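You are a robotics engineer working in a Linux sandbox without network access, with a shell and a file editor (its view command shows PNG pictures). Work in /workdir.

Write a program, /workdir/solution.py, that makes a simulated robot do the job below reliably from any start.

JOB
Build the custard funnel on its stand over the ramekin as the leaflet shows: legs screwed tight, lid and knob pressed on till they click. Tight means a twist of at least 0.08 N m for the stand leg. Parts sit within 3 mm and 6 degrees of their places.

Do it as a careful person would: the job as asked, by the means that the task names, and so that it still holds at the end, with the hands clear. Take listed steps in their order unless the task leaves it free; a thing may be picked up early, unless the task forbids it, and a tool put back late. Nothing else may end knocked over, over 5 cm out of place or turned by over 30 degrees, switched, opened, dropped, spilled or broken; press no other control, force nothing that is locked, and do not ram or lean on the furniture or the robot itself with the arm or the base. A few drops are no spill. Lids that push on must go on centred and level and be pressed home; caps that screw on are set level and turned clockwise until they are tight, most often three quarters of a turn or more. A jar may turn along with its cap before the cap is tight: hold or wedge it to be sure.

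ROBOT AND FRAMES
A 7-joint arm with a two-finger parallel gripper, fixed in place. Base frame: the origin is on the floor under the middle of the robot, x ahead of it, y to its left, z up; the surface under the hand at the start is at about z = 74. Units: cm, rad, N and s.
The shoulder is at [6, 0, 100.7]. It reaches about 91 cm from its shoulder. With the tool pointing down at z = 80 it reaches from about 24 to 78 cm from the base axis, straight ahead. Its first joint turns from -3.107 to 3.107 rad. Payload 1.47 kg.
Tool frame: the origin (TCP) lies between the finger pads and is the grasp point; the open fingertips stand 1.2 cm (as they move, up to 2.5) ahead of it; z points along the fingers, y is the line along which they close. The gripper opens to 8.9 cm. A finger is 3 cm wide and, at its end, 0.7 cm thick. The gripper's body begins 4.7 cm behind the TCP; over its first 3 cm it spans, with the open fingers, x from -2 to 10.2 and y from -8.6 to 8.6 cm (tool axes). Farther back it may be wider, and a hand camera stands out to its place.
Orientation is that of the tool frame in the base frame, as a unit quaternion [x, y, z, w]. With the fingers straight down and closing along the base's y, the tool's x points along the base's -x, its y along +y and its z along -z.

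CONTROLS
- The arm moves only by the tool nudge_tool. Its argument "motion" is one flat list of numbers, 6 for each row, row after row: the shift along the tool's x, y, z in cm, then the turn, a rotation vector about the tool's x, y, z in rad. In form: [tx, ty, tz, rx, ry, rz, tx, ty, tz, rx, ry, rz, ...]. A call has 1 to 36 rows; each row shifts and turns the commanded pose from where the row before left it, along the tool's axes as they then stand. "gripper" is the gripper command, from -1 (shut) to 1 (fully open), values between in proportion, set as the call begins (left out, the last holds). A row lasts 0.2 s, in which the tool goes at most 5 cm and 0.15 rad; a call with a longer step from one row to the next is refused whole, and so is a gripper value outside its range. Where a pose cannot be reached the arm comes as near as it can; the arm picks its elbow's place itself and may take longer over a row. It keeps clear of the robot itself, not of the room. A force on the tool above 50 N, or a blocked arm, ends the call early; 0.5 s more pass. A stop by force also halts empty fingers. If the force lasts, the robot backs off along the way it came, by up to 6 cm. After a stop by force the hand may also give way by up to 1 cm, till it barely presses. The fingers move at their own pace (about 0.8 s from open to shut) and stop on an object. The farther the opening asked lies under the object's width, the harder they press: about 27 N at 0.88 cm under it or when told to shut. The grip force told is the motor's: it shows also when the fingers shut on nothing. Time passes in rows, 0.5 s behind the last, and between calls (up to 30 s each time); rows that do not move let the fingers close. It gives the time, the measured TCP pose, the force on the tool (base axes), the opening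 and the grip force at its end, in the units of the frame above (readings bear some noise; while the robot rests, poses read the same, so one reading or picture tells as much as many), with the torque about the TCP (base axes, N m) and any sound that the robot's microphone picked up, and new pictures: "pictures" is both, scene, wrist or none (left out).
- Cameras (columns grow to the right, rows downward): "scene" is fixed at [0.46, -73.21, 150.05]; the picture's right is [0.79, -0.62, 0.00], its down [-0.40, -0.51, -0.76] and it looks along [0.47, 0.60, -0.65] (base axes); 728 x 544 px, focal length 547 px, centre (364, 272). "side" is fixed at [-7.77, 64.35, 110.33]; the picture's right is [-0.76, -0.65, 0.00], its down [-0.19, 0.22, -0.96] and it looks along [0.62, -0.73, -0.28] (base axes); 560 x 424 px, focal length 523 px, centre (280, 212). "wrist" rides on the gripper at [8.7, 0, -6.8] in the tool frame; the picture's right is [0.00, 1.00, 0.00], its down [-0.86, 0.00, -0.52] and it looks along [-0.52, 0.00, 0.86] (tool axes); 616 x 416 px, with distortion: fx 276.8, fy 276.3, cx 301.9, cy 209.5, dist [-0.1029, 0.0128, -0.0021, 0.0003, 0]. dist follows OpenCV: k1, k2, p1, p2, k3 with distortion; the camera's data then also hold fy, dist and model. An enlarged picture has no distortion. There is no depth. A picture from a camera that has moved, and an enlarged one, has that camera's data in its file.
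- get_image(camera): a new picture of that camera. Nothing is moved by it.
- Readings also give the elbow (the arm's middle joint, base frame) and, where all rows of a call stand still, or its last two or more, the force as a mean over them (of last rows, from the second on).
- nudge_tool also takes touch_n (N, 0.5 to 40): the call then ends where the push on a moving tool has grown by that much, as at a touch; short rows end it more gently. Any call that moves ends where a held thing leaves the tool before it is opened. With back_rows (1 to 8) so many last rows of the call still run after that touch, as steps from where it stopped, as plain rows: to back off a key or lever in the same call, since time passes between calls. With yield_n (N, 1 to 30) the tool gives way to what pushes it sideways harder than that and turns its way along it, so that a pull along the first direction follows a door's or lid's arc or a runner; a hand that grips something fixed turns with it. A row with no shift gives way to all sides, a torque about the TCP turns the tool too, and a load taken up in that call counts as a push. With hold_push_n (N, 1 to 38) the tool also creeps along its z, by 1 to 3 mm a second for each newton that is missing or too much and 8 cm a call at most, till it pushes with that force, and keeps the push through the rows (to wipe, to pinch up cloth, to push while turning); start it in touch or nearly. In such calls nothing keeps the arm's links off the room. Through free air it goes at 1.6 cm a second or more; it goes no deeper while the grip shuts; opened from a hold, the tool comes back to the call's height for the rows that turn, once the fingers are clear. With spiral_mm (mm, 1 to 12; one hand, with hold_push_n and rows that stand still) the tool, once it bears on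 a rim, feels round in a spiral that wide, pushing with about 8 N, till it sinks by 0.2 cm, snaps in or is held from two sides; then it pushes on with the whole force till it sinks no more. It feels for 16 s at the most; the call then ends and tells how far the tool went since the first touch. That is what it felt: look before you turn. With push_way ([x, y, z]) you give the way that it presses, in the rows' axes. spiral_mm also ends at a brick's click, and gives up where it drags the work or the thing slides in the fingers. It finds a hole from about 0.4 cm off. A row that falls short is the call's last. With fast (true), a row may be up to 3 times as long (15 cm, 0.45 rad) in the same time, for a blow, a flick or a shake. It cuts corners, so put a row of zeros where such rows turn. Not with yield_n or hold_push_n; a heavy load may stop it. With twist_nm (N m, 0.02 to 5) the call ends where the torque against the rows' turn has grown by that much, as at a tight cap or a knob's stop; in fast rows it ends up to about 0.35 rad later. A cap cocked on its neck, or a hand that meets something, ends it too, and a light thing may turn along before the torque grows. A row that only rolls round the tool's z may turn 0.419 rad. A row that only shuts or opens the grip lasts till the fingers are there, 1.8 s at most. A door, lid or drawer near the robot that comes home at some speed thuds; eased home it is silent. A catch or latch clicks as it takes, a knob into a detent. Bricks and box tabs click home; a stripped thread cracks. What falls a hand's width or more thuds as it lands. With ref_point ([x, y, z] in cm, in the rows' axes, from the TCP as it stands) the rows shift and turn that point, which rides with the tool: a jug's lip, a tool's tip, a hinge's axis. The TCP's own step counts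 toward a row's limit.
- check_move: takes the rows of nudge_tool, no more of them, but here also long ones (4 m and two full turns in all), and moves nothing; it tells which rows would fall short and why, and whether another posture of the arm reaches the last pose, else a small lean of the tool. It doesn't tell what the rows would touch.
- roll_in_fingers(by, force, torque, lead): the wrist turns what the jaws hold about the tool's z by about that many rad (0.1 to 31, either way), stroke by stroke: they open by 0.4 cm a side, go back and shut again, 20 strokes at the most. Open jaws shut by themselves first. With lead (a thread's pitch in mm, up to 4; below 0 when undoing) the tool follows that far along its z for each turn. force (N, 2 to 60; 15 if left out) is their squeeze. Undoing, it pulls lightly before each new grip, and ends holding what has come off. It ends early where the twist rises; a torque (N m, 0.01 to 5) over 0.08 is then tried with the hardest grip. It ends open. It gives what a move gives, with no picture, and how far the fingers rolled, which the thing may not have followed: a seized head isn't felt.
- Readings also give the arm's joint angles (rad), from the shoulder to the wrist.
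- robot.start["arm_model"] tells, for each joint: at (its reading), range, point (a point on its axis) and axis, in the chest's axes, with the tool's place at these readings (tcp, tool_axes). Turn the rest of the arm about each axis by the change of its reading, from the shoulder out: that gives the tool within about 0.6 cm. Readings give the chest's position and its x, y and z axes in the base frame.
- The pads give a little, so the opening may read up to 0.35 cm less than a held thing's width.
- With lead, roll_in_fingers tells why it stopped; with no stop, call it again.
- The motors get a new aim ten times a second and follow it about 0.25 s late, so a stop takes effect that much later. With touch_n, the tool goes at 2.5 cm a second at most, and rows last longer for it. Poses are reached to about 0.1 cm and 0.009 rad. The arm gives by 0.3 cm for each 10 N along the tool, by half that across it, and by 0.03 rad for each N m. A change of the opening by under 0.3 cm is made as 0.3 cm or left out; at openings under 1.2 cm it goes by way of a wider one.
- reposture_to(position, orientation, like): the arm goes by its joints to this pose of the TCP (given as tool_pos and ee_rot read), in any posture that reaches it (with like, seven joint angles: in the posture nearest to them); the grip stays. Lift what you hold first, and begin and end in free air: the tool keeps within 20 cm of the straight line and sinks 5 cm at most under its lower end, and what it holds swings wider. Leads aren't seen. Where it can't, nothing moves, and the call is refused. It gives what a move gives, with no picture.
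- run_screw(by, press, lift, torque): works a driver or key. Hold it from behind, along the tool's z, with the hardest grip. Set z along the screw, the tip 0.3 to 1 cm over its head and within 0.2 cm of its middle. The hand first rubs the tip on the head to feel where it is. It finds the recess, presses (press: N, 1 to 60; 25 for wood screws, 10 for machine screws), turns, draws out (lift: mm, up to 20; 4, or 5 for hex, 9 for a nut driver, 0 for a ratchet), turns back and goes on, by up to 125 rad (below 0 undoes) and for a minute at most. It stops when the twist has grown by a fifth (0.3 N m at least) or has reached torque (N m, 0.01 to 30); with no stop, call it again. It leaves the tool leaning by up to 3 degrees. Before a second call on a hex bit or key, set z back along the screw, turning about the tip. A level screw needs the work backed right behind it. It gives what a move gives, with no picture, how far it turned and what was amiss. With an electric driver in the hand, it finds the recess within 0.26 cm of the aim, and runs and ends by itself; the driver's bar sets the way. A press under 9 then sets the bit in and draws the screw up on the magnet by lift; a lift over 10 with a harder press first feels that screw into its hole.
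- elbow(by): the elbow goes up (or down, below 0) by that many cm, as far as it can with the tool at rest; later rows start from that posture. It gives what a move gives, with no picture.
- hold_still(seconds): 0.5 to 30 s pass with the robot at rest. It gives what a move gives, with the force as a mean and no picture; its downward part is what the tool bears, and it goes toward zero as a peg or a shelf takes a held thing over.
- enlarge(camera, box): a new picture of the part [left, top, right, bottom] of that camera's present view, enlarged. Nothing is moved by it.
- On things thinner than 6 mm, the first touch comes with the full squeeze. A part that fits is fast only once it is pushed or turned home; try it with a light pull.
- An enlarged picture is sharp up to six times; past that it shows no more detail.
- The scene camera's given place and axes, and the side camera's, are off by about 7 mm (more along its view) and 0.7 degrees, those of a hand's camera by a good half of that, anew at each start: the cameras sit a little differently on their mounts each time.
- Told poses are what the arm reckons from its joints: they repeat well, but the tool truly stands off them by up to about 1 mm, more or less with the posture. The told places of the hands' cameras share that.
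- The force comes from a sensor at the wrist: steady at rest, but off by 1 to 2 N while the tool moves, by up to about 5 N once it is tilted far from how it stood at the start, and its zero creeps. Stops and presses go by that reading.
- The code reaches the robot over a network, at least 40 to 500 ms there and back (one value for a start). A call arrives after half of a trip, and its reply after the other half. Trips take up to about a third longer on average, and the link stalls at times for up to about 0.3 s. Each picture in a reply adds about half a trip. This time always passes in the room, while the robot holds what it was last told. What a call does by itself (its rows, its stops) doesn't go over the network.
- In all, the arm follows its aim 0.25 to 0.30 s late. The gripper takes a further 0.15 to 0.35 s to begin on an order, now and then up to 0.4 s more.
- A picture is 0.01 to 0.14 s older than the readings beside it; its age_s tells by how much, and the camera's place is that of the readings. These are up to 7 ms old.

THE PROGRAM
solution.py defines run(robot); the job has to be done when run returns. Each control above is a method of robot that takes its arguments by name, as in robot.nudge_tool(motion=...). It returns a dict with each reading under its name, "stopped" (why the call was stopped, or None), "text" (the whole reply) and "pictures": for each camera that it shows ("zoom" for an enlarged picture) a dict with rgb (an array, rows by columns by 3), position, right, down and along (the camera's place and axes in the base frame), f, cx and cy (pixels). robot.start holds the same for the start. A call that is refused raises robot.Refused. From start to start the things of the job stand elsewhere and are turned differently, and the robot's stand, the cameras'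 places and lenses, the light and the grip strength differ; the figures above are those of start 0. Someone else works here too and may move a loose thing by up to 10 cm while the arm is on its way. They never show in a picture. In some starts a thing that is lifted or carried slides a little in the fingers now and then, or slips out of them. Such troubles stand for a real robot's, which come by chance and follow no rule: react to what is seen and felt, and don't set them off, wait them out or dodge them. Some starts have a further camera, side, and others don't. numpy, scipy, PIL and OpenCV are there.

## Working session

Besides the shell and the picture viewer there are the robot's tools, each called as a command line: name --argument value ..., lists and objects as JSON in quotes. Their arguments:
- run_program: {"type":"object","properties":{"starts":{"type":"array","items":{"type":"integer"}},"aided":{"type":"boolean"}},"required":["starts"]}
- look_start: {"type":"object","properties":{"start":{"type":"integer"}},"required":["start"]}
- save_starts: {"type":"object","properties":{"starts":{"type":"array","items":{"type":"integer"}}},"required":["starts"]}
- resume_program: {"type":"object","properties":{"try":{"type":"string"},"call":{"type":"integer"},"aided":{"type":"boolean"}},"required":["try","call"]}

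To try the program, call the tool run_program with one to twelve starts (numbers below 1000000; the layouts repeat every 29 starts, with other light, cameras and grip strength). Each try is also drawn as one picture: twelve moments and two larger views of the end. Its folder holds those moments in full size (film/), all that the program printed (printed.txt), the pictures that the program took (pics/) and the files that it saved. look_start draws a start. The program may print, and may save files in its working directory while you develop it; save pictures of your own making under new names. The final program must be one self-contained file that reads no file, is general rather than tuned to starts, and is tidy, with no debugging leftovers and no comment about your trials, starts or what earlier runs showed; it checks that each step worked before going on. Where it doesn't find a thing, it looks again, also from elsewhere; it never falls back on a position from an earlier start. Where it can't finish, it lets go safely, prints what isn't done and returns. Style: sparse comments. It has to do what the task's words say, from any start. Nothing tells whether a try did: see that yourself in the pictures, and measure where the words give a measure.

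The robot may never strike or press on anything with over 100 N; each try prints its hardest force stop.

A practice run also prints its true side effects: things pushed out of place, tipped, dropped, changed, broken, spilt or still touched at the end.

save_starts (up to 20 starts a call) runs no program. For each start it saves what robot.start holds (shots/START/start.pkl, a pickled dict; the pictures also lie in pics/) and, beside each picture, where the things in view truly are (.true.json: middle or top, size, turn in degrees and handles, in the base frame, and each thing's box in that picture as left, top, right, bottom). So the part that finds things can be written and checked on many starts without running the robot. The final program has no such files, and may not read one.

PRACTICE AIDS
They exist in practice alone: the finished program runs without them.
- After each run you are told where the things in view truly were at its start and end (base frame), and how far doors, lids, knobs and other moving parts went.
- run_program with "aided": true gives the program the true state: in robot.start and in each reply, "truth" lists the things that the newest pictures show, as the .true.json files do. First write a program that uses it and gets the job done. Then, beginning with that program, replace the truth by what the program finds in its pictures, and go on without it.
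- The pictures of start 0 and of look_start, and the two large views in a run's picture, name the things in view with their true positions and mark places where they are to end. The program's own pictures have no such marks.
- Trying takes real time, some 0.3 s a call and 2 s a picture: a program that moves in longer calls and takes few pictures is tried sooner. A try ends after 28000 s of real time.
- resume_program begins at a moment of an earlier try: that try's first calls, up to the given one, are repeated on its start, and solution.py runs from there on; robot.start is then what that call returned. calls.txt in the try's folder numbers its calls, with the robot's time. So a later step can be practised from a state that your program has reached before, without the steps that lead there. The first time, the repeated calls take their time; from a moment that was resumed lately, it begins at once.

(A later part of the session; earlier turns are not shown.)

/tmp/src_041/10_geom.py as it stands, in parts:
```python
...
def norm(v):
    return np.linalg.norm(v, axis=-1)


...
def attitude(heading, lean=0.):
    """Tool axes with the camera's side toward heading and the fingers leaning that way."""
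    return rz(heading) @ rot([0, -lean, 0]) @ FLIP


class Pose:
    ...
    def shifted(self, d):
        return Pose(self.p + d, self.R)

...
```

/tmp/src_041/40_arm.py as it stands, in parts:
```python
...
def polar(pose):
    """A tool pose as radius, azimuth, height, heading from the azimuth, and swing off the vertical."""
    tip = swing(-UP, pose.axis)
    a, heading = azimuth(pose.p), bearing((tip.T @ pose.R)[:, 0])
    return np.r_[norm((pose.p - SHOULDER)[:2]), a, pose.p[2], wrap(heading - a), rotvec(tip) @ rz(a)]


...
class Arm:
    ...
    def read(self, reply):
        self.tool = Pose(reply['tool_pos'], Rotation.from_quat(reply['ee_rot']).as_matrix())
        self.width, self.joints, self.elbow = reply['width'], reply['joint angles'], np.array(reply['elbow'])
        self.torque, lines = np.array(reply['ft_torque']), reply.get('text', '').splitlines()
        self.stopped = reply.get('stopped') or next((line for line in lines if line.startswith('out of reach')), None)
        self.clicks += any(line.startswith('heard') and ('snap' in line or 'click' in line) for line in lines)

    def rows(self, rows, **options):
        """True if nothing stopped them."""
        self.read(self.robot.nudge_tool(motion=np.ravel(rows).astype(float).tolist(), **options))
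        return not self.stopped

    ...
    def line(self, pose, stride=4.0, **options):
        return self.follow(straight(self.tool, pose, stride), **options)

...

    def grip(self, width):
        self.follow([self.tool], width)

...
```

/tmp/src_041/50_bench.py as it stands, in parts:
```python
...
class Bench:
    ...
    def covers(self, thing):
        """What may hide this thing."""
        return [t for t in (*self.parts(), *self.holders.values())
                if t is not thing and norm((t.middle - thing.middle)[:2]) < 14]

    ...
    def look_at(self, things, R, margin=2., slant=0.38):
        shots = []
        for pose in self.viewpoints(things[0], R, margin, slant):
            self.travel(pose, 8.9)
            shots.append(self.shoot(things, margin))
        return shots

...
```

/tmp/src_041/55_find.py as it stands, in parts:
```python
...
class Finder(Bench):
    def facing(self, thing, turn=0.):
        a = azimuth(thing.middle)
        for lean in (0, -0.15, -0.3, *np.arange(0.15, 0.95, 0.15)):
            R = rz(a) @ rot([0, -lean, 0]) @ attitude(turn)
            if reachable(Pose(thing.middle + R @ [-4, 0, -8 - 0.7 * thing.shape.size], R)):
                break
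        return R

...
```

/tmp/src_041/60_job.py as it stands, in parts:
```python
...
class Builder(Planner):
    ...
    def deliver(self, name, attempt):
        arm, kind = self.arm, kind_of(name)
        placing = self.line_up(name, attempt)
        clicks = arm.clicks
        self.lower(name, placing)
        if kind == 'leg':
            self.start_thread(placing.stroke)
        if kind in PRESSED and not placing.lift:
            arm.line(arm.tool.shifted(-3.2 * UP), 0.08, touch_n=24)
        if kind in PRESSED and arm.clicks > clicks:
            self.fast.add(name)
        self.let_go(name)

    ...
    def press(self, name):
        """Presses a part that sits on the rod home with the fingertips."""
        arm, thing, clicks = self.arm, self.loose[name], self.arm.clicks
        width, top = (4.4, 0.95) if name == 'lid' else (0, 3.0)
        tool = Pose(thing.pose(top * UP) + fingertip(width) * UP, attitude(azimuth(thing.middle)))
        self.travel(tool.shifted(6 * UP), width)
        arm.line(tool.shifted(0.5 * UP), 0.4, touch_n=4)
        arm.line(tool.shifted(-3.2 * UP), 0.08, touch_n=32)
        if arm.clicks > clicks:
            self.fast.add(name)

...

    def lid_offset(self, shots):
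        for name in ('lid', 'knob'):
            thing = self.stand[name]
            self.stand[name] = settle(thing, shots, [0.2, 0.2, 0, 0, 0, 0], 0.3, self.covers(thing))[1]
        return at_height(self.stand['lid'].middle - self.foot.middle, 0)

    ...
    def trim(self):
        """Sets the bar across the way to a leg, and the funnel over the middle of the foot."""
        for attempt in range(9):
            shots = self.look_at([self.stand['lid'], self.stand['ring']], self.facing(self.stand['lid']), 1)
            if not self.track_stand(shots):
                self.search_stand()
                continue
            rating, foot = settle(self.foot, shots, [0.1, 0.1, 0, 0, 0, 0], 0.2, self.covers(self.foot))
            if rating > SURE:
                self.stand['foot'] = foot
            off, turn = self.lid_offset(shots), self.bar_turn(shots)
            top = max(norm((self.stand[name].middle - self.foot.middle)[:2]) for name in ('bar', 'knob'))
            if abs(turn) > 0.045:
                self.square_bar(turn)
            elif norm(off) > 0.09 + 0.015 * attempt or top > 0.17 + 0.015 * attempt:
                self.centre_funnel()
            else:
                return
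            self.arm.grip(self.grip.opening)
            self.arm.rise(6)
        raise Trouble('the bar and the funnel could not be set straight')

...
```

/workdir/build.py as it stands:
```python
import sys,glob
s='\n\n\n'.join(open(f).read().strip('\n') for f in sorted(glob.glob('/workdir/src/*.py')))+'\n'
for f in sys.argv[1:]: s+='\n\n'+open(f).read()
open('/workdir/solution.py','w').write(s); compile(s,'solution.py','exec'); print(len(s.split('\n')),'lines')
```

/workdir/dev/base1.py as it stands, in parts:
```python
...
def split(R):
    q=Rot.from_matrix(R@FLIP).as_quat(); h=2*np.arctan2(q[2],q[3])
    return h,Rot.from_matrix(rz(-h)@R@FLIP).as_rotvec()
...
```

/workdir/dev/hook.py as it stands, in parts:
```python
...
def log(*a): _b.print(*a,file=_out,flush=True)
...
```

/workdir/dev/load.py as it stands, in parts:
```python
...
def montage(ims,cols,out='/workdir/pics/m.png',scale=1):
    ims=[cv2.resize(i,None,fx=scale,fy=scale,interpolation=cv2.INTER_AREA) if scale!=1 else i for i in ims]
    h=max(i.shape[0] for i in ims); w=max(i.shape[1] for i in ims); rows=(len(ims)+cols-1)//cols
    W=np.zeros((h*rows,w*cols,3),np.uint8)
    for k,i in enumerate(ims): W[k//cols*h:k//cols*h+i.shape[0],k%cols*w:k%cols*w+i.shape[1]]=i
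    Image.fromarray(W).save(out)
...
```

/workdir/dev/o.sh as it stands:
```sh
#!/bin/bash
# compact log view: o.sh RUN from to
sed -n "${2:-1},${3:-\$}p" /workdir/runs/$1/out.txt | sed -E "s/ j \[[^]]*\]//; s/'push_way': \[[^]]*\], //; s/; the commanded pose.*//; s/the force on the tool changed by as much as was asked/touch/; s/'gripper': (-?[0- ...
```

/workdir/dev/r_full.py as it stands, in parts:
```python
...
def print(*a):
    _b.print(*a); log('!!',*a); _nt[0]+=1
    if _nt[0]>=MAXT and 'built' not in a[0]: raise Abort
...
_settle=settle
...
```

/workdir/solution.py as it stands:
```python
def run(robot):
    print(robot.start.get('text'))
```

```bash
cd /workdir && python3 - <<'EOF'
p='src/60_job.py'; s=open(p).read()
def rep(a,b):
    global s
    assert s.count(a)==1,a
    s=s.replace(a,b)
rep("""    def lid_offset(self, shots):
""","""    def look_from_both_sides(self):
        \"\"\"Views of the stand in which the camera's own errors cancel.\"\"\"
        lid, ring = self.stand['lid'], self.stand['ring']
        first = np.copysign(PI / 2, polar(self.arm.tool)[3])
        return [shot for turn in (first, -first) for shot in self.look_at([lid, ring], self.facing(lid, turn), 1)]

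    def lid_offset(self, shots):
""")
rep("""            shots = self.look_at([self.stand['lid'], self.stand['ring']], self.facing(self.stand['lid']), 1)
""","""            shots = self.look_from_both_sides()
""")
open(p,'w').write(s)
EOF
cat > dev/r_end.py <<'EOF'
_trim=Builder.trim
def _trim2(s):
    _trim(s)
    S={t:s.look_at([s.stand['lid'],s.stand['ring']],s.facing(s.stand['lid'],t),1) for t in (-2.1,-PI/2,0,PI/2,2.1)}
    for label,ts in (('0',[0]),('+90',[PI/2]),('-90',[-PI/2]),('both',[-PI/2,PI/2]),('thirds',[-2.1,0,2.1])):
        sh=[x for t in ts for x in S[t]]
        P={k:_settle(s.stand[k],sh,[0.2,0.2,0,0,0,0],0.2,s.covers(s.stand[k]))[1].pose.p[:2] for k in ('foot','ring','lid','bar','knob')}
        log('END',label,P['foot'],*[f'{k} {P[k]-P["foot"]}' for k in ('ring','lid','bar','knob')])
Builder.trim=_trim2
EOF
python3 build.py dev/hook.py dev/r_full.py dev/r_end.py; sed -n 728,748p solution.py
```

```text
1839 lines

def polar(pose):
    """A tool pose as radius, azimuth, height, heading from the azimuth, and swing off the vertical."""
    tip = swing(-UP, pose.axis)
    a, heading = azimuth(pose.p), bearing((tip.T @ pose.R)[:, 0])
    return np.r_[norm((pose.p - SHOULDER)[:2]), a, pose.p[2], wrap(heading - a), rotvec(tip) @ rz(a)]


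def from_polar(q):
    return Pose(at_height(SHOULDER + q[0] * radial(q[1]), q[2]), rz(q[1]) @ rot(q[4:]) @ attitude(q[3]))


def lean_of(pose):
    return PI - pose.tilt


def wrist_of(pose):
    flange = pose.p - 24.7 * pose.axis
    inward = SHOULDER + 15 * UP - flange
    return flange + 7.6 * unit(inward - inward @ pose.axis * pose.axis) - SHOULDER
```

run_program --starts '[420,417,414,408]'

```text
start 420: the program ran to its end; ended at 1129 s after 476 calls; force stops 0; side effects: none; picture: runs/043_start420/film.png
truly, at the start (base frame, cm): stand foot middle [51.4, 27.3, 75.1], turned -48.0 degrees; orange ramekin middle [30.8, 32.1, 77.3], turned -44.0 degrees; stand ring middle [24.7, 48.2, 76.3], turned -44.0 degrees; steel funnel middle [40.3, 42.4, 80.8], turned -44.0 degrees; plunger middle [70.4, 20.4, 82.4], turned -40.0 degrees; strainer disc middle [55.5, 4.8, 76.6], turned 151.0 degrees; coil spring middle [77.2, -4.9, 76.5], turned -37.0 degrees; spring collar middle [80.3, 12.0, 76.1], turned -40.0 degrees; finger bar middle [73.3, 6.8, 76.2], turned -40.0 degrees; stand leg middle [30.8, 61.8, 82.7], turned -44.0 degrees; stand leg middle [35.2, 57.7, 82.7], turned -44.0 degrees; stand leg middle [39.5, 53.5, 82.7], turned -44.0 degrees; funnel lid middle [68.8, -8.3, 76.1], turned 39.0 degrees; plunger knob middle [87.7, 2.3, 76.4], turned 129.0 degrees; funnel valve board middle [71.4, 4.5, 75.6], turned -40.0 degrees
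truly, at the end (base frame, cm): stand foot middle [51.4, 27.3, 75.1], turned -48.0 degrees; orange ramekin middle [51.5, 27.3, 77.6], turned -92.0 degrees; stand ring middle [52.1, 27.9, 89.8], turned -47.0 degrees; steel funnel middle [51.4, 27.3, 86.6], turned -70.0 degrees; plunger middle [51.4, 27.3, 88.6], turned -47.0 degrees; strainer disc middle [51.4, 27.3, 90.0], turned 170.0 degrees; coil spring middle [51.4, 27.3, 89.6], turned 35.0 degrees; spring collar middle [51.4, 27.3, 91.6], turned -10.0 degrees; finger bar middle [51.4, 27.3, 94.4], turned -48.0 degrees; stand leg middle [52.8, 20.8, 83.1], turned 77.0 degrees; stand leg middle [45.1, 29.3, 83.1], turned 91.0 degrees; stand leg middle [56.3, 31.7, 83.1], turned 85.0 degrees; funnel lid middle [51.4, 27.3, 92.7], turned 81.0 degrees; plunger knob middle [51.4, 27.4, 96.4], turned 147.0 degrees; funnel leaflet middle [74.9, 44.9, 87.3], turned -51.0 degrees; funnel valve board middle [71.4, 4.5, 75.6], turned -40.0 degrees
The funnel is built.

start 417: the program ran to its end; ended at 1266 s after 563 calls; force stops 0; side effects: none; picture: runs/043_start417/film.png
truly, at the start (base frame, cm): stand foot middle [41.1, -9.8, 75.1], turned -112.0 degrees; orange ramekin middle [32.5, 11.4, 77.3], turned -180.0 degrees; stand ring middle [38.2, 24.8, 76.3], turned -91.0 degrees; steel funnel middle [44.5, 9.4, 80.8], turned -91.0 degrees; plunger middle [51.8, -27.5, 82.4], turned -90.0 degrees; strainer disc middle [42.6, -28.3, 76.6], turned -94.0 degrees; coil spring middle [34.3, -37.5, 76.5], turned 73.0 degrees; spring collar middle [51.8, -40.5, 76.1], turned -90.0 degrees; finger bar middle [43.3, -38.5, 76.2], turned -90.0 degrees; stand leg middle [52.3, 29.6, 82.7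], turned -91.0 degrees; stand leg middle [52.2, 23.6, 82.7], turned -91.0 degrees; stand leg middle [52.1, 17.6, 82.7], turned -91.0 degrees; funnel lid middle [25.2, -43.3, 76.1], turned 151.0 degrees; plunger knob middle [60.1, -43.4, 75.5], turned 90.0 degrees; funnel valve board middle [40.3, -38.5, 75.6], turned -90.0 degrees
truly, at the end (base frame, cm): stand foot middle [41.2, -9.7, 75.1], turned -112.0 degrees; orange ramekin middle [41.2, -9.7, 77.6], turned 122.0 degrees; stand ring middle [40.5, -10.3, 89.8], turned 128.0 degrees; steel funnel middle [41.2, -9.8, 86.6], turned -130.0 degrees; plunger middle [41.2, -9.8, 88.6], turned -84.0 degrees; strainer disc middle [41.2, -9.8, 90.0], turned -75.0 degrees; coil spring middle [41.2, -9.7, 89.6], turned 116.0 degrees; spring collar middle [41.2, -9.7, 91.6], turned -68.0 degrees; finger bar middle [41.2, -9.7, 94.4], turned 68.0 degrees; stand leg middle [47.3, -12.2, 83.1], turned -22.0 degrees; stand leg middle [36.0, -13.8, 83.1], turned 44.0 degrees; stand leg middle [40.3, -3.2, 83.1], turned 27.0 degrees; funnel lid middle [41.2, -9.8, 92.7], turned -154.0 degrees; plunger knob middle [41.2, -9.8, 96.4], turned 89.0 degrees; funnel valve board middle [40.3, -38.5, 75.6], turned -90.0 degrees; funnel leaflet middle [69.4, -6.0, 87.3], turned -91.0 degrees
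spring: the way was cut short: stopped in row 16: the held thing left the tool; the commanded pose is now the measured one
knob: it is no longer where it was
The funnel is built.

start 414: the program ran to its end; ended at 1051 s after 477 calls; force stops 0; side effects: none; picture: runs/043_start414/film.png
truly, at the start (base frame, cm): stand foot middle [48.7, -10.7, 75.1], turned -112.0 degrees; orange ramekin middle [33.3, 9.7, 77.3], turned 35.0 degrees; stand ring middle [42.6, 24.9, 76.3], turned -91.0 degrees; steel funnel middle [48.7, 9.4, 80.8], turned -91.0 degrees; plunger middle [57.2, -30.0, 82.4], turned -93.0 degrees; strainer disc middle [32.9, -30.7, 76.6], turned 159.0 degrees; coil spring middle [51.1, -53.0, 76.5], turned -158.0 degrees; spring collar middle [56.5, -43.0, 76.1], turned -93.0 degrees; finger bar middle [48.1, -40.6, 76.2], turned -93.0 degrees; stand leg middle [56.7, 29.5, 82.7], turned -91.0 degrees; stand leg middle [56.6, 23.6, 82.7], turned -91.0 degrees; stand leg middle [56.4, 17.6, 82.7], turned -91.0 degrees; funnel lid middle [31.1, -46.9, 76.1], turned -2.0 degrees; plunger knob middle [68.8, -48.2, 75.2], turned -80.0 degrees; funnel stand board middle [45.0, 18.3, 76.7], turned -91.0 degrees
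truly, at the end (base frame, cm): stand foot middle [48.6, -10.6, 75.1], turned -112.0 degrees; orange ramekin middle [48.6, -10.6, 77.6], turned -21.0 degrees; stand ring middle [49.5, -11.0, 89.8], turned -112.0 degrees; steel funnel middle [48.7, -10.6, 86.6], turned -130.0 degrees; plunger middle [48.7, -10.6, 88.6], turned -85.0 degrees; strainer disc middle [48.7, -10.5, 90.0], turned -170.0 degrees; coil spring middle [48.6, -10.6, 89.6], turned -111.0 degrees; spring collar middle [48.7, -10.6, 91.6], turned -74.0 degrees; finger bar middle [48.7, -10.5, 94.4], turned -52.0 degrees; stand leg middle [54.8, -13.1, 83.1], turned -21.0 degrees; stand leg middle [43.5, -14.7, 83.1], turned 40.0 degrees; stand leg middle [47.7, -4.1, 83.1], turned 46.0 degrees; funnel lid middle [48.7, -10.5, 92.7], turned 31.0 degrees; plunger knob middle [48.7, -10.6, 96.4], turned -103.0 degrees; funnel valve board middle [45.1, -40.5, 75.6], turned -93.0 degrees; funnel leaflet middle [78.4, -10.1, 87.3], turned -80.0 degrees
The funnel is built.

start 408: the program ran to its end; ended at 1420 s after 587 calls; force stops 0; side effects: none; picture: runs/043_start408/film.png
truly, at the start (base frame, cm): stand foot middle [54.0, -2.4, 75.1], turned -98.0 degrees; orange ramekin middle [40.9, 14.8, 77.3], turned -87.0 degrees; stand ring middle [47.4, 30.7, 76.3], turned -87.0 degrees; steel funnel middle [54.9, 15.8, 80.8], turned -87.0 degrees; plunger middle [60.2, -21.5, 82.4], turned -84.0 degrees; strainer disc middle [42.9, -23.3, 76.6], turned 80.0 degrees; coil spring middle [51.4, -47.8, 76.5], turned 178.0 degrees; spring collar middle [61.5, -34.4, 76.1], turned -84.0 degrees; finger bar middle [52.9, -33.3, 76.2], turned -84.0 degrees; stand leg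 middle [61.1, 36.5, 82.7], turned -87.0 degrees; stand leg middle [61.5, 30.5, 82.7], turned -87.0 degrees; stand leg middle [61.9, 24.5, 82.7], turned -87.0 degrees; funnel lid middle [37.2, -45.1, 76.1], turned -21.0 degrees; plunger knob middle [64.8, -38.2, 76.4], turned -163.0 degrees; funnel stand board middle [50.4, 24.3, 76.7], turned -87.0 degrees
truly, at the end (base frame, cm): stand foot middle [54.0, -2.4, 75.1], turned -98.0 degrees; orange ramekin middle [53.9, -2.4, 77.6], turned -67.0 degrees; stand ring middle [55.0, -2.5, 89.8], turned -98.0 degrees; steel funnel middle [53.9, -2.4, 86.6], turned -109.0 degrees; plunger middle [54.0, -2.4, 88.6], turned -65.0 degrees; strainer disc middle [53.9, -2.4, 90.0], turned 126.0 degrees; coil spring middle [53.9, -2.4, 89.6], turned 164.0 degrees; spring collar middle [53.9, -2.3, 91.6], turned -73.0 degrees; finger bar middle [54.0, -2.4, 94.4], turned 82.0 degrees; stand leg middle [60.5, -3.2, 83.1], turned 46.0 degrees; stand leg middle [49.9, -7.6, 83.1], turned 38.0 degrees; stand leg middle [51.5, 3.8, 83.1], turned 58.0 degrees; funnel lid middle [53.9, -2.4, 92.7], turned 2.0 degrees; plunger knob middle [54.0, -2.3, 96.4], turned -143.0 degrees; funnel leaflet middle [82.6, -9.7, 87.3], turned -86.0 degrees; funnel valve board middle [49.9, -33.6, 75.6], turned -84.0 degrees
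strainer: it is no longer where it was
spring: the way was cut short: stopped in row 17: the held thing left the tool; the commanded pose is now the measured one
lid: it does not go down
The funnel is built.
```

```bash
cd /workdir; python3 build.py; for s in 420 417 414 408; do echo == $s; grep -E "^END|> lid_offset|> bar_turn|> square_bar|> centre_funnel|> trim" runs/043_start$s/out.txt | cut -c1-150; done; echo; echo "largest forces"; python3 - <<'EOF'
import re,numpy as np
for s in (420,417,414,408):
    L=open(f'/workdir/runs/043_start{s}/out.txt').read().split('\n'); cur='';out=[]
    for l in L:
        if l.startswith('== mount'): cur=l.split()[2]
        m=re.search(r"F \[([^\]]*)\]",l)
        if m:
            f=np.linalg.norm([float(x) for x in m.group(1).split()])
            if f>14: out.append('%s %s %.0f'%(cur,l.split()[0],f))
    print(s,'; '.join(out))
EOF
```

```text
1733 lines
== 420
   > lid_offset [ 0.12 -0.03  0.  ] cpu 0.2
   > bar_turn -0.0059372674269766446 cpu 0.7
   > lid_offset [ 0.09 -0.06  0.  ] cpu 0.0
   > lid_offset [ 0.09 -0.05  0.  ] cpu 0.0
   > lid_offset [0.02 0.02 0.  ] cpu 0.0
   > centre_funnel  cpu 0.5
   > lid_offset [0.06 0.04 0.  ] cpu 0.2
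   > bar_turn -0.005599553200175911 cpu 0.7
   > trim  cpu 3.9
END 0 [51.44 27.38] ring [ 0.05 -0.03] lid [0.04 0.02] bar [0.03 0.02] knob [-0.02  0.1 ]
END +90 [51.44 27.37] ring [ 0.05 -0.01] lid [0.06 0.04] bar [0.04 0.05] knob [-0.01  0.11]
END -90 [51.44 27.37] ring [ 0.04 -0.02] lid [0.04 0.04] bar [0.02 0.02] knob [-0.02  0.1 ]
END both [51.44 27.37] ring [ 0.05 -0.02] lid [0.05 0.04] bar [0.03 0.03] knob [-0.02  0.11]
END thirds [51.44 27.38] ring [ 0.04 -0.02] lid [0.05 0.04] bar [0.03 0.03] knob [-0.02  0.11]
== 417
   > lid_offset [ 0.11 -0.07  0.  ] cpu 0.2
   > bar_turn -0.027083842790316726 cpu 0.8
   > lid_offset [ 0.09 -0.01  0.  ] cpu 0.0
   > lid_offset [ 0.08 -0.01  0.  ] cpu 0.0
   > lid_offset [0.02 0.02 0.  ] cpu 0.0
   > centre_funnel  cpu 0.5
   > lid_offset [0.05 0.02 0.  ] cpu 0.2
   > bar_turn -0.02175621636966063 cpu 0.8
   > lid_offset [0.05 0.16 0.  ] cpu 0.0
   > lid_offset [0.04 0.16 0.  ] cpu 0.0
   > lid_offset [-0.    0.04  0.  ] cpu 0.0
   > centre_funnel  cpu 0.5
   > lid_offset [0.03 0.01 0.  ] cpu 0.2
   > bar_turn -0.014377295126075551 cpu 0.7
   > trim  cpu 6.4
END 0 [41.44 -9.65] ring [-0.1   0.01] lid [-0.13 -0.  ] bar [-0.16  0.04] knob [-0.19 -0.  ]
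END +90 [41.41 -9.64] ring [ 0.01 -0.07] lid [-0.   -0.14] bar [-0.03 -0.09] knob [-0.04 -0.14]
END -90 [41.4 -9.7] ring [0.02 0.12] lid [0.03 0.12] bar [0.   0.16] knob [-0.01  0.14]
END both [41.41 -9.67] ring [0.01 0.03] lid [ 0.02 -0.01] bar [0.01 0.11] knob [-0.03  0.08]
END thirds [41.41 -9.65] ring [0.02 0.02] lid [ 0.04 -0.04] bar [ 0.01 -0.03] knob [0.01 0.08]
== 414
   > lid_offset [-0.01 -0.12  0.  ] cpu 0.2
   > bar_turn 0.0028497946191037293 cpu 0.7
   > lid_offset [-0.04 -0.19  0.  ] cpu 0.0
   > lid_offset [-0.02 -0.12  0.  ] cpu 0.0
   > lid_offset [-0.01  0.02  0.  ] cpu 0.0
   > centre_funnel  cpu 0.5
   > lid_offset [0.05 0.06 0.  ] cpu 0.2
   > bar_turn 0.005453412416724257 cpu 0.7
   > trim  cpu 3.7
END 0 [ 48.57 -10.59] ring [ 0.02 -0.03] lid [0.03 0.11] bar [0.09 0.17] knob [0.09 0.15]
END +90 [ 48.59 -10.57] ring [-0.01 -0.06] lid [-0.    0.07] bar [0.06 0.14] knob [0.02 0.1 ]
END -90 [ 48.55 -10.57] ring [ 0.05 -0.07] lid [0.07 0.07] bar [0.14 0.1 ] knob [0.12 0.09]
END both [ 48.57 -10.57] ring [ 0.02 -0.07] lid [0.03 0.07] bar [0.1  0.11] knob [0.06 0.1 ]
END thirds [ 48.58 -10.57] ring [ 0.02 -0.06] lid [0.03 0.07] bar [0.1  0.11] knob [0.07 0.1 ]
== 408
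   > lid_offset [ 0.   -0.03  0.  ] cpu 0.1
   > bar_turn 0.0017325447461421506 cpu 0.6
   > trim  cpu 1.6
END 0 [53.99 -2.56] ring [0.05 0.01] lid [-0.03 -0.01] bar [ 0.01 -0.01] knob [0.03 0.07]
END +90 [53.96 -2.51] ring [ 0.06 -0.05] lid [-0.01 -0.09] bar [ 0.01 -0.08] knob [ 0.01 -0.02]
END -90 [53.94 -2.56] ring [ 0.11 -0.  ] lid [0.03 0.01] bar [ 0.06 -0.01] knob [0.07 0.07]
END both [53.95 -2.54] ring [ 0.08 -0.03] lid [ 0.01 -0.03] bar [ 0.03 -0.04] knob [0.06 0.04]
END thirds [53.96 -2.54] ring [ 0.09 -0.03] lid [ 0.02 -0.04] bar [ 0.05 -0.05] knob [0.06 0.02]

largest forces
420 
417 
414 
408 
```

```bash
cd /workdir && grep -n "touch_n': 24\|touch_n': 32" runs/043_start*/out.txt | sed -E "s/ j \[[^]]*\]//; s/; the commanded pose[^']*//; s/ +/ /g" | cut -c10-260; echo; n=$(grep -n "== mount knob" runs/043_start420/out.txt | cut -d: -f1); W=170 bash dev/o.sh 043_start420 $n $((n+60)) | grep -v settle | head -42
```

```text
start408/out.txt:708: #503 t1252.5 n36 {'touch_n': 24} [54.15 -2.46 95.47] F [-1.1 0.7 1. ] Mz 0.0 w 2.43 ['heard: snap', "stopped in row 33: the force on the tool changed by as much as was asked's line, as far along as the tool got"]
start408/out.txt:787: #552 t1356.7 n36 {'touch_n': 24} [54.08 -2.44 98.41] F [-0.5 0.7 1. ] Mz 0.01 w 2.65 ['heard: snap', "stopped in row 23: the force on the tool changed by as much as was asked's line, as far along as the tool got"]
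start414/out.txt:536: #373 t868.8 n36 {'touch_n': 24} [ 48.53 -10.66 95.11] F [-0.5 -0.3 1.4] Mz 0.0 w 2.58 ['heard: snap', "stopped in row 24: the force on the tool changed by as much as was asked's line, as far along as the tool got"]
start414/out.txt:617: #424 t960.8 n36 {'touch_n': 24} [ 49.72 -12.33 97.77] F [-0.5 0. 0.9] Mz -0.01 w 2.58 ['heard: snap', "stopped in row 19: the force on the tool changed by as much as was asked's line, as far along as the tool got"]
start417/out.txt:574: #403 t978.9 n36 {'touch_n': 24} [41.34 -9.72 95.06] F [-0.5 -0.1 0.2] Mz 0.01 w 2.65 ['heard: snap', "stopped in row 23: the force on the tool changed by as much as was asked's line, as far along as the tool got"]
start417/out.txt:727: #489 t1141.8 n36 {'touch_n': 24} [41.39 -9.79 97.4 ] F [-0.9 0.6 0.7] Mz 0.02 w 2.65 ['heard: snap', "stopped in row 31: the force on the tool changed by as much as was asked's line, as far along as the tool got"]
start420/out.txt:537: #374 t927.7 n36 {'touch_n': 24} [51.6 27.36 95.09] F [-1.1 -0.5 1.3] Mz -0.03 w 2.59 ['heard: snap', "stopped in row 36: the force on the tool changed by as much as was asked's line, as far along as the tool got"]
start420/out.txt:616: #423 t1029.1 n36 {'touch_n': 24} [51.49 27.22 98.64] F [0.8 0.3 0.9] Mz -0.02 w 2.69 ['heard: snap', "stopped in row 28: the force on the tool changed by as much as was asked's line, as far along as the tool got"]

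== mount knob call 404
 #405 t989.5 n22 {g1.0} [81.45 7.81 82.87] F [0.2 0.2 0.] Mz -0.01 w 8.83 
 #407 t992.0 n5 {g1.0} [81.76 -3.24 82.81] F [0.1 0.2 -0.1] Mz -0.02 w 8.83 
 > examine knob 0 cpu 1.2
 > choose_hold knob w 2.6 cost 2.06 lean 0.60 head 0.19 open 4.4 contact [-1. 0. 1.62] cpu 0.3
 #409 t995.8 n5 {g-0.01} [87.76 2.31 82.12] F [1.1 1.3 -0.4] Mz -0.09 w 4.37 
 #411 t999.7 n13 {'touch_n': 4} [87.65 2.45 78.61] F [0.9 0.6 -0.5] Mz -0.04 w 4.37 
 #412 t1001.4 n1 {g-1.0} [87.68 2.49 78.64] F [1.1 0.8 -0.1] Mz -0.06 w 2.69 ['mean force: [1.18, 0.88, -0.26]']
 #413 t1002.5 n1 [87.66 2.4 78.97] F [1.3 1.1 -0.8] Mz -0.08 w 2.69 
 #414 t1006.3 n15 {'touch_n': 6} [87.68 2.44 83.7] F [1. 1.1 -0.8] Mz -0.08 w 2.69 
 > fetch knob cpu 1.6
 #415 t1012.1 n24 [51.51 27.34 103.76] F [1.4 1.2 -0.9] Mz -0.02 w 2.69 
 > track_stand True 0.55 [51.46 27.33 89.85] 42.7 cpu 0.1
 > check_grip by [0.01 0.01 -0.17] cpu 0.2
 #418 t1015.5 n6 {'touch_n': 5} [51.5 27.2 101.79] F [1.6 1.1 -0.6] Mz -0.02 w 2.69 
 > track_stand True 0.63 [51.46 27.33 89.85] 42.8 cpu 0.1
 > check_grip by [-0.03 0.01 0.05] cpu 0.2
 > line_up knob 0 [0.28 5.89 0. 0.] cpu 0.9
 #421 t1017.7 n1 [51.43 27.22 100.92] F [1.4 1.2 -0.7] Mz -0.03 w 2.69 
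 #422 t1022.6 n21 {'touch_n': 3} [51.48 27.25 98.78] F [1.6 1. 0.1] Mz 0.0 w 2.69 ["stopped in row 21: touch
 > lower knob cpu 0.0
 #423 t1029.1 n36 {'touch_n': 24} [51.49 27.22 98.64] F [0.8 0.3 0.9] Mz -0.02 w 2.69 ['heard: snap', "stopped in row 28: touch
 #424 t1030.8 n1 {g-0.01} [51.47 27.23 98.62] F [1.5 0.8 -0.7] Mz 0.0 w 4.39 ['mean force: [1.6, 0.99, -0.49]']
 #425 t1032.1 n2 [51.48 27.2 102.65] F [1.6 1. -0.7] Mz -0.01 w 4.39 
 #426 t1034.3 n7 {g1.0} [50.19 20.67 103.07] F [-0.3 0.1 0.2] Mz -0.01 w 8.88 
 #428 t1036.6 n5 {g1.0} [45.04 29.45 103.08] F [-0.5 0. -0.3] Mz -0.01 w 8.88 
 > track_stand 0.5 True 0.56 [51.51 27.35 89.85] 42.7 cpu 0.1
 > inspect knob -0.030992968078152217 cpu 0.5
 > mount knob cpu 3.0
 #430 t1041.4 n15 {g1.0} [44.41 27.28 102.33] F [-0.5 0.1 -0.3] Mz -0.01 w 8.88 
 #432 t1043.9 n6 {g1.0} [55.08 33.78 102.27] F [-0.8 0. -0.2] Mz 0.0 w 8.88 
 #434 t1050.8 n27 {g1.0} [58.66 27.36 102.33] F [-0.3 0.2 -0.3] Mz 0.0 w 8.88 
 #436 t1053.4 n6 {g1.0} [48.12 20.88 102.25] F [-0.4 0.3 -0.5] Mz -0.01 w 8.88 
 > track_stand True 0.56 [51.49 27.37 89.85] 42.7 cpu 0.2
 > lid_offset [0.12 -0.03 0.] cpu 0.2
 > bar_turn -0.0059372674269766446 cpu 0.7
 #438 t1059.1 n15 {g-0.01} [51.59 27.5 104.47] F [-0.3 -0.2 -0.2] Mz -0.01 w 4.39 
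 #439 t1063.4 n17 {'touch_n': 4} [51.66 27.34 98.48] F [-0.2 -0.4 -0.5] Mz -0.01 w 4.39 
```

```bash
cd /workdir && ls runs/041_start420/pics | grep png | tail -32 | tr '\n' ' '; python3 - <<'EOF'
exec(open('dev/load.py').read())
fs=sorted(glob.glob('runs/041_start420/pics/*.png'),key=lambda f:int(os.path.basename(f).split('_')[0]))
fs=fs[-21:-9]
print([os.path.basename(f) for f in fs])
montage([np.array(Image.open(f).convert('RGB')) for f in fs],4,'/workdir/pics/k420.png',0.5)
EOF
```

```text
429_zoom.png 430_zoom.png 439_zoom.png 441_zoom.png 443_zoom.png 445_zoom.png 447_zoom.png 453_zoom.png 454_zoom.png 456_zoom.png 457_zoom.png 463_zoom.png 466_zoom.png 468_zoom.png 470_zoom.png 472_zoom.png 478_zoom.png 479_zoom.png 481_zoom.png 482_zoom.png 489_zoom.png 492_zoom.png 499_zoom.png 501_zoom.png 503_zoom.png 505_zoom.png 509_zoom.png 511_zoom.png 513_zoom.png 515_zoom.png 519_zoom.png 521_zoom.png ['463_zoom.png', '466_zoom.png', '468_zoom.png', '470_zoom.png', '472_zoom.png', '478_zoom.png', '479_zoom.png', '481_zoom.png', '482_zoom.png', '489_zoom.png', '492_zoom.png', '499_zoom.png']
```

```bash
cd /workdir && python3 - <<'EOF'
def edit(p,*pairs):
    s=open(p).read()
    for a,b in pairs:
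        assert s.count(a)==1,a
        s=s.replace(a,b)
    open(p,'w').write(s)
edit('src/40_arm.py',("""    def grip(self, width):
""","""    def push_down(self, force):
        \"\"\"All in one call, since the touch counts from where a call begins.\"\"\"
        self.rows([np.r_[-0.095 * self.tool.R[2], 0, 0, 0]] * 36, touch_n=force)

    def grip(self, width):
"""))
edit('src/60_job.py',("            arm.line(arm.tool.shifted(-3.2 * UP), 0.08, touch_n=24)\n","            arm.push_down(24)\n"),
 ("        arm.line(tool.shifted(-3.2 * UP), 0.08, touch_n=32)\n","        arm.push_down(32)\n"))
EOF
python3 build.py && diff solution_041.bak solution.py; python3 - <<'EOF'
exec(open('dev/load.py').read())
R=attitude(0.7,0.5); print(R@(-0.095*R[2]))
EOF
python3 -m pyflakes solution.py 2>/dev/null; awk 'length>130' solution.py | wc -l
```

```text
1737 lines
827a828,831
>     def push_down(self, force):
>         """All in one call, since the touch counts from where a call begins."""
>         self.rows([np.r_[-0.095 * self.tool.R[2], 0, 0, 0]] * 36, touch_n=force)
> 
1501c1505
<             arm.line(arm.tool.shifted(-3.2 * UP), 0.08, touch_n=24)
---
>             arm.push_down(24)
1565c1569
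<         arm.line(tool.shifted(-3.2 * UP), 0.08, touch_n=32)
---
>         arm.push_down(32)
1647a1652,1657
>     def look_from_both_sides(self):
>         """Views of the stand in which the camera's own errors cancel."""
>         lid, ring = self.stand['lid'], self.stand['ring']
>         first = np.copysign(PI / 2, polar(self.arm.tool)[3])
>         return [shot for turn in (first, -first) for shot in self.look_at([lid, ring], self.facing(lid, turn), 1)]
> 
1689c1699
<             shots = self.look_at([self.stand['lid'], self.stand['ring']], self.facing(self.stand['lid']), 1)
---
>             shots = self.look_from_both_sides()
[-0.    -0.    -0.095]
0
```

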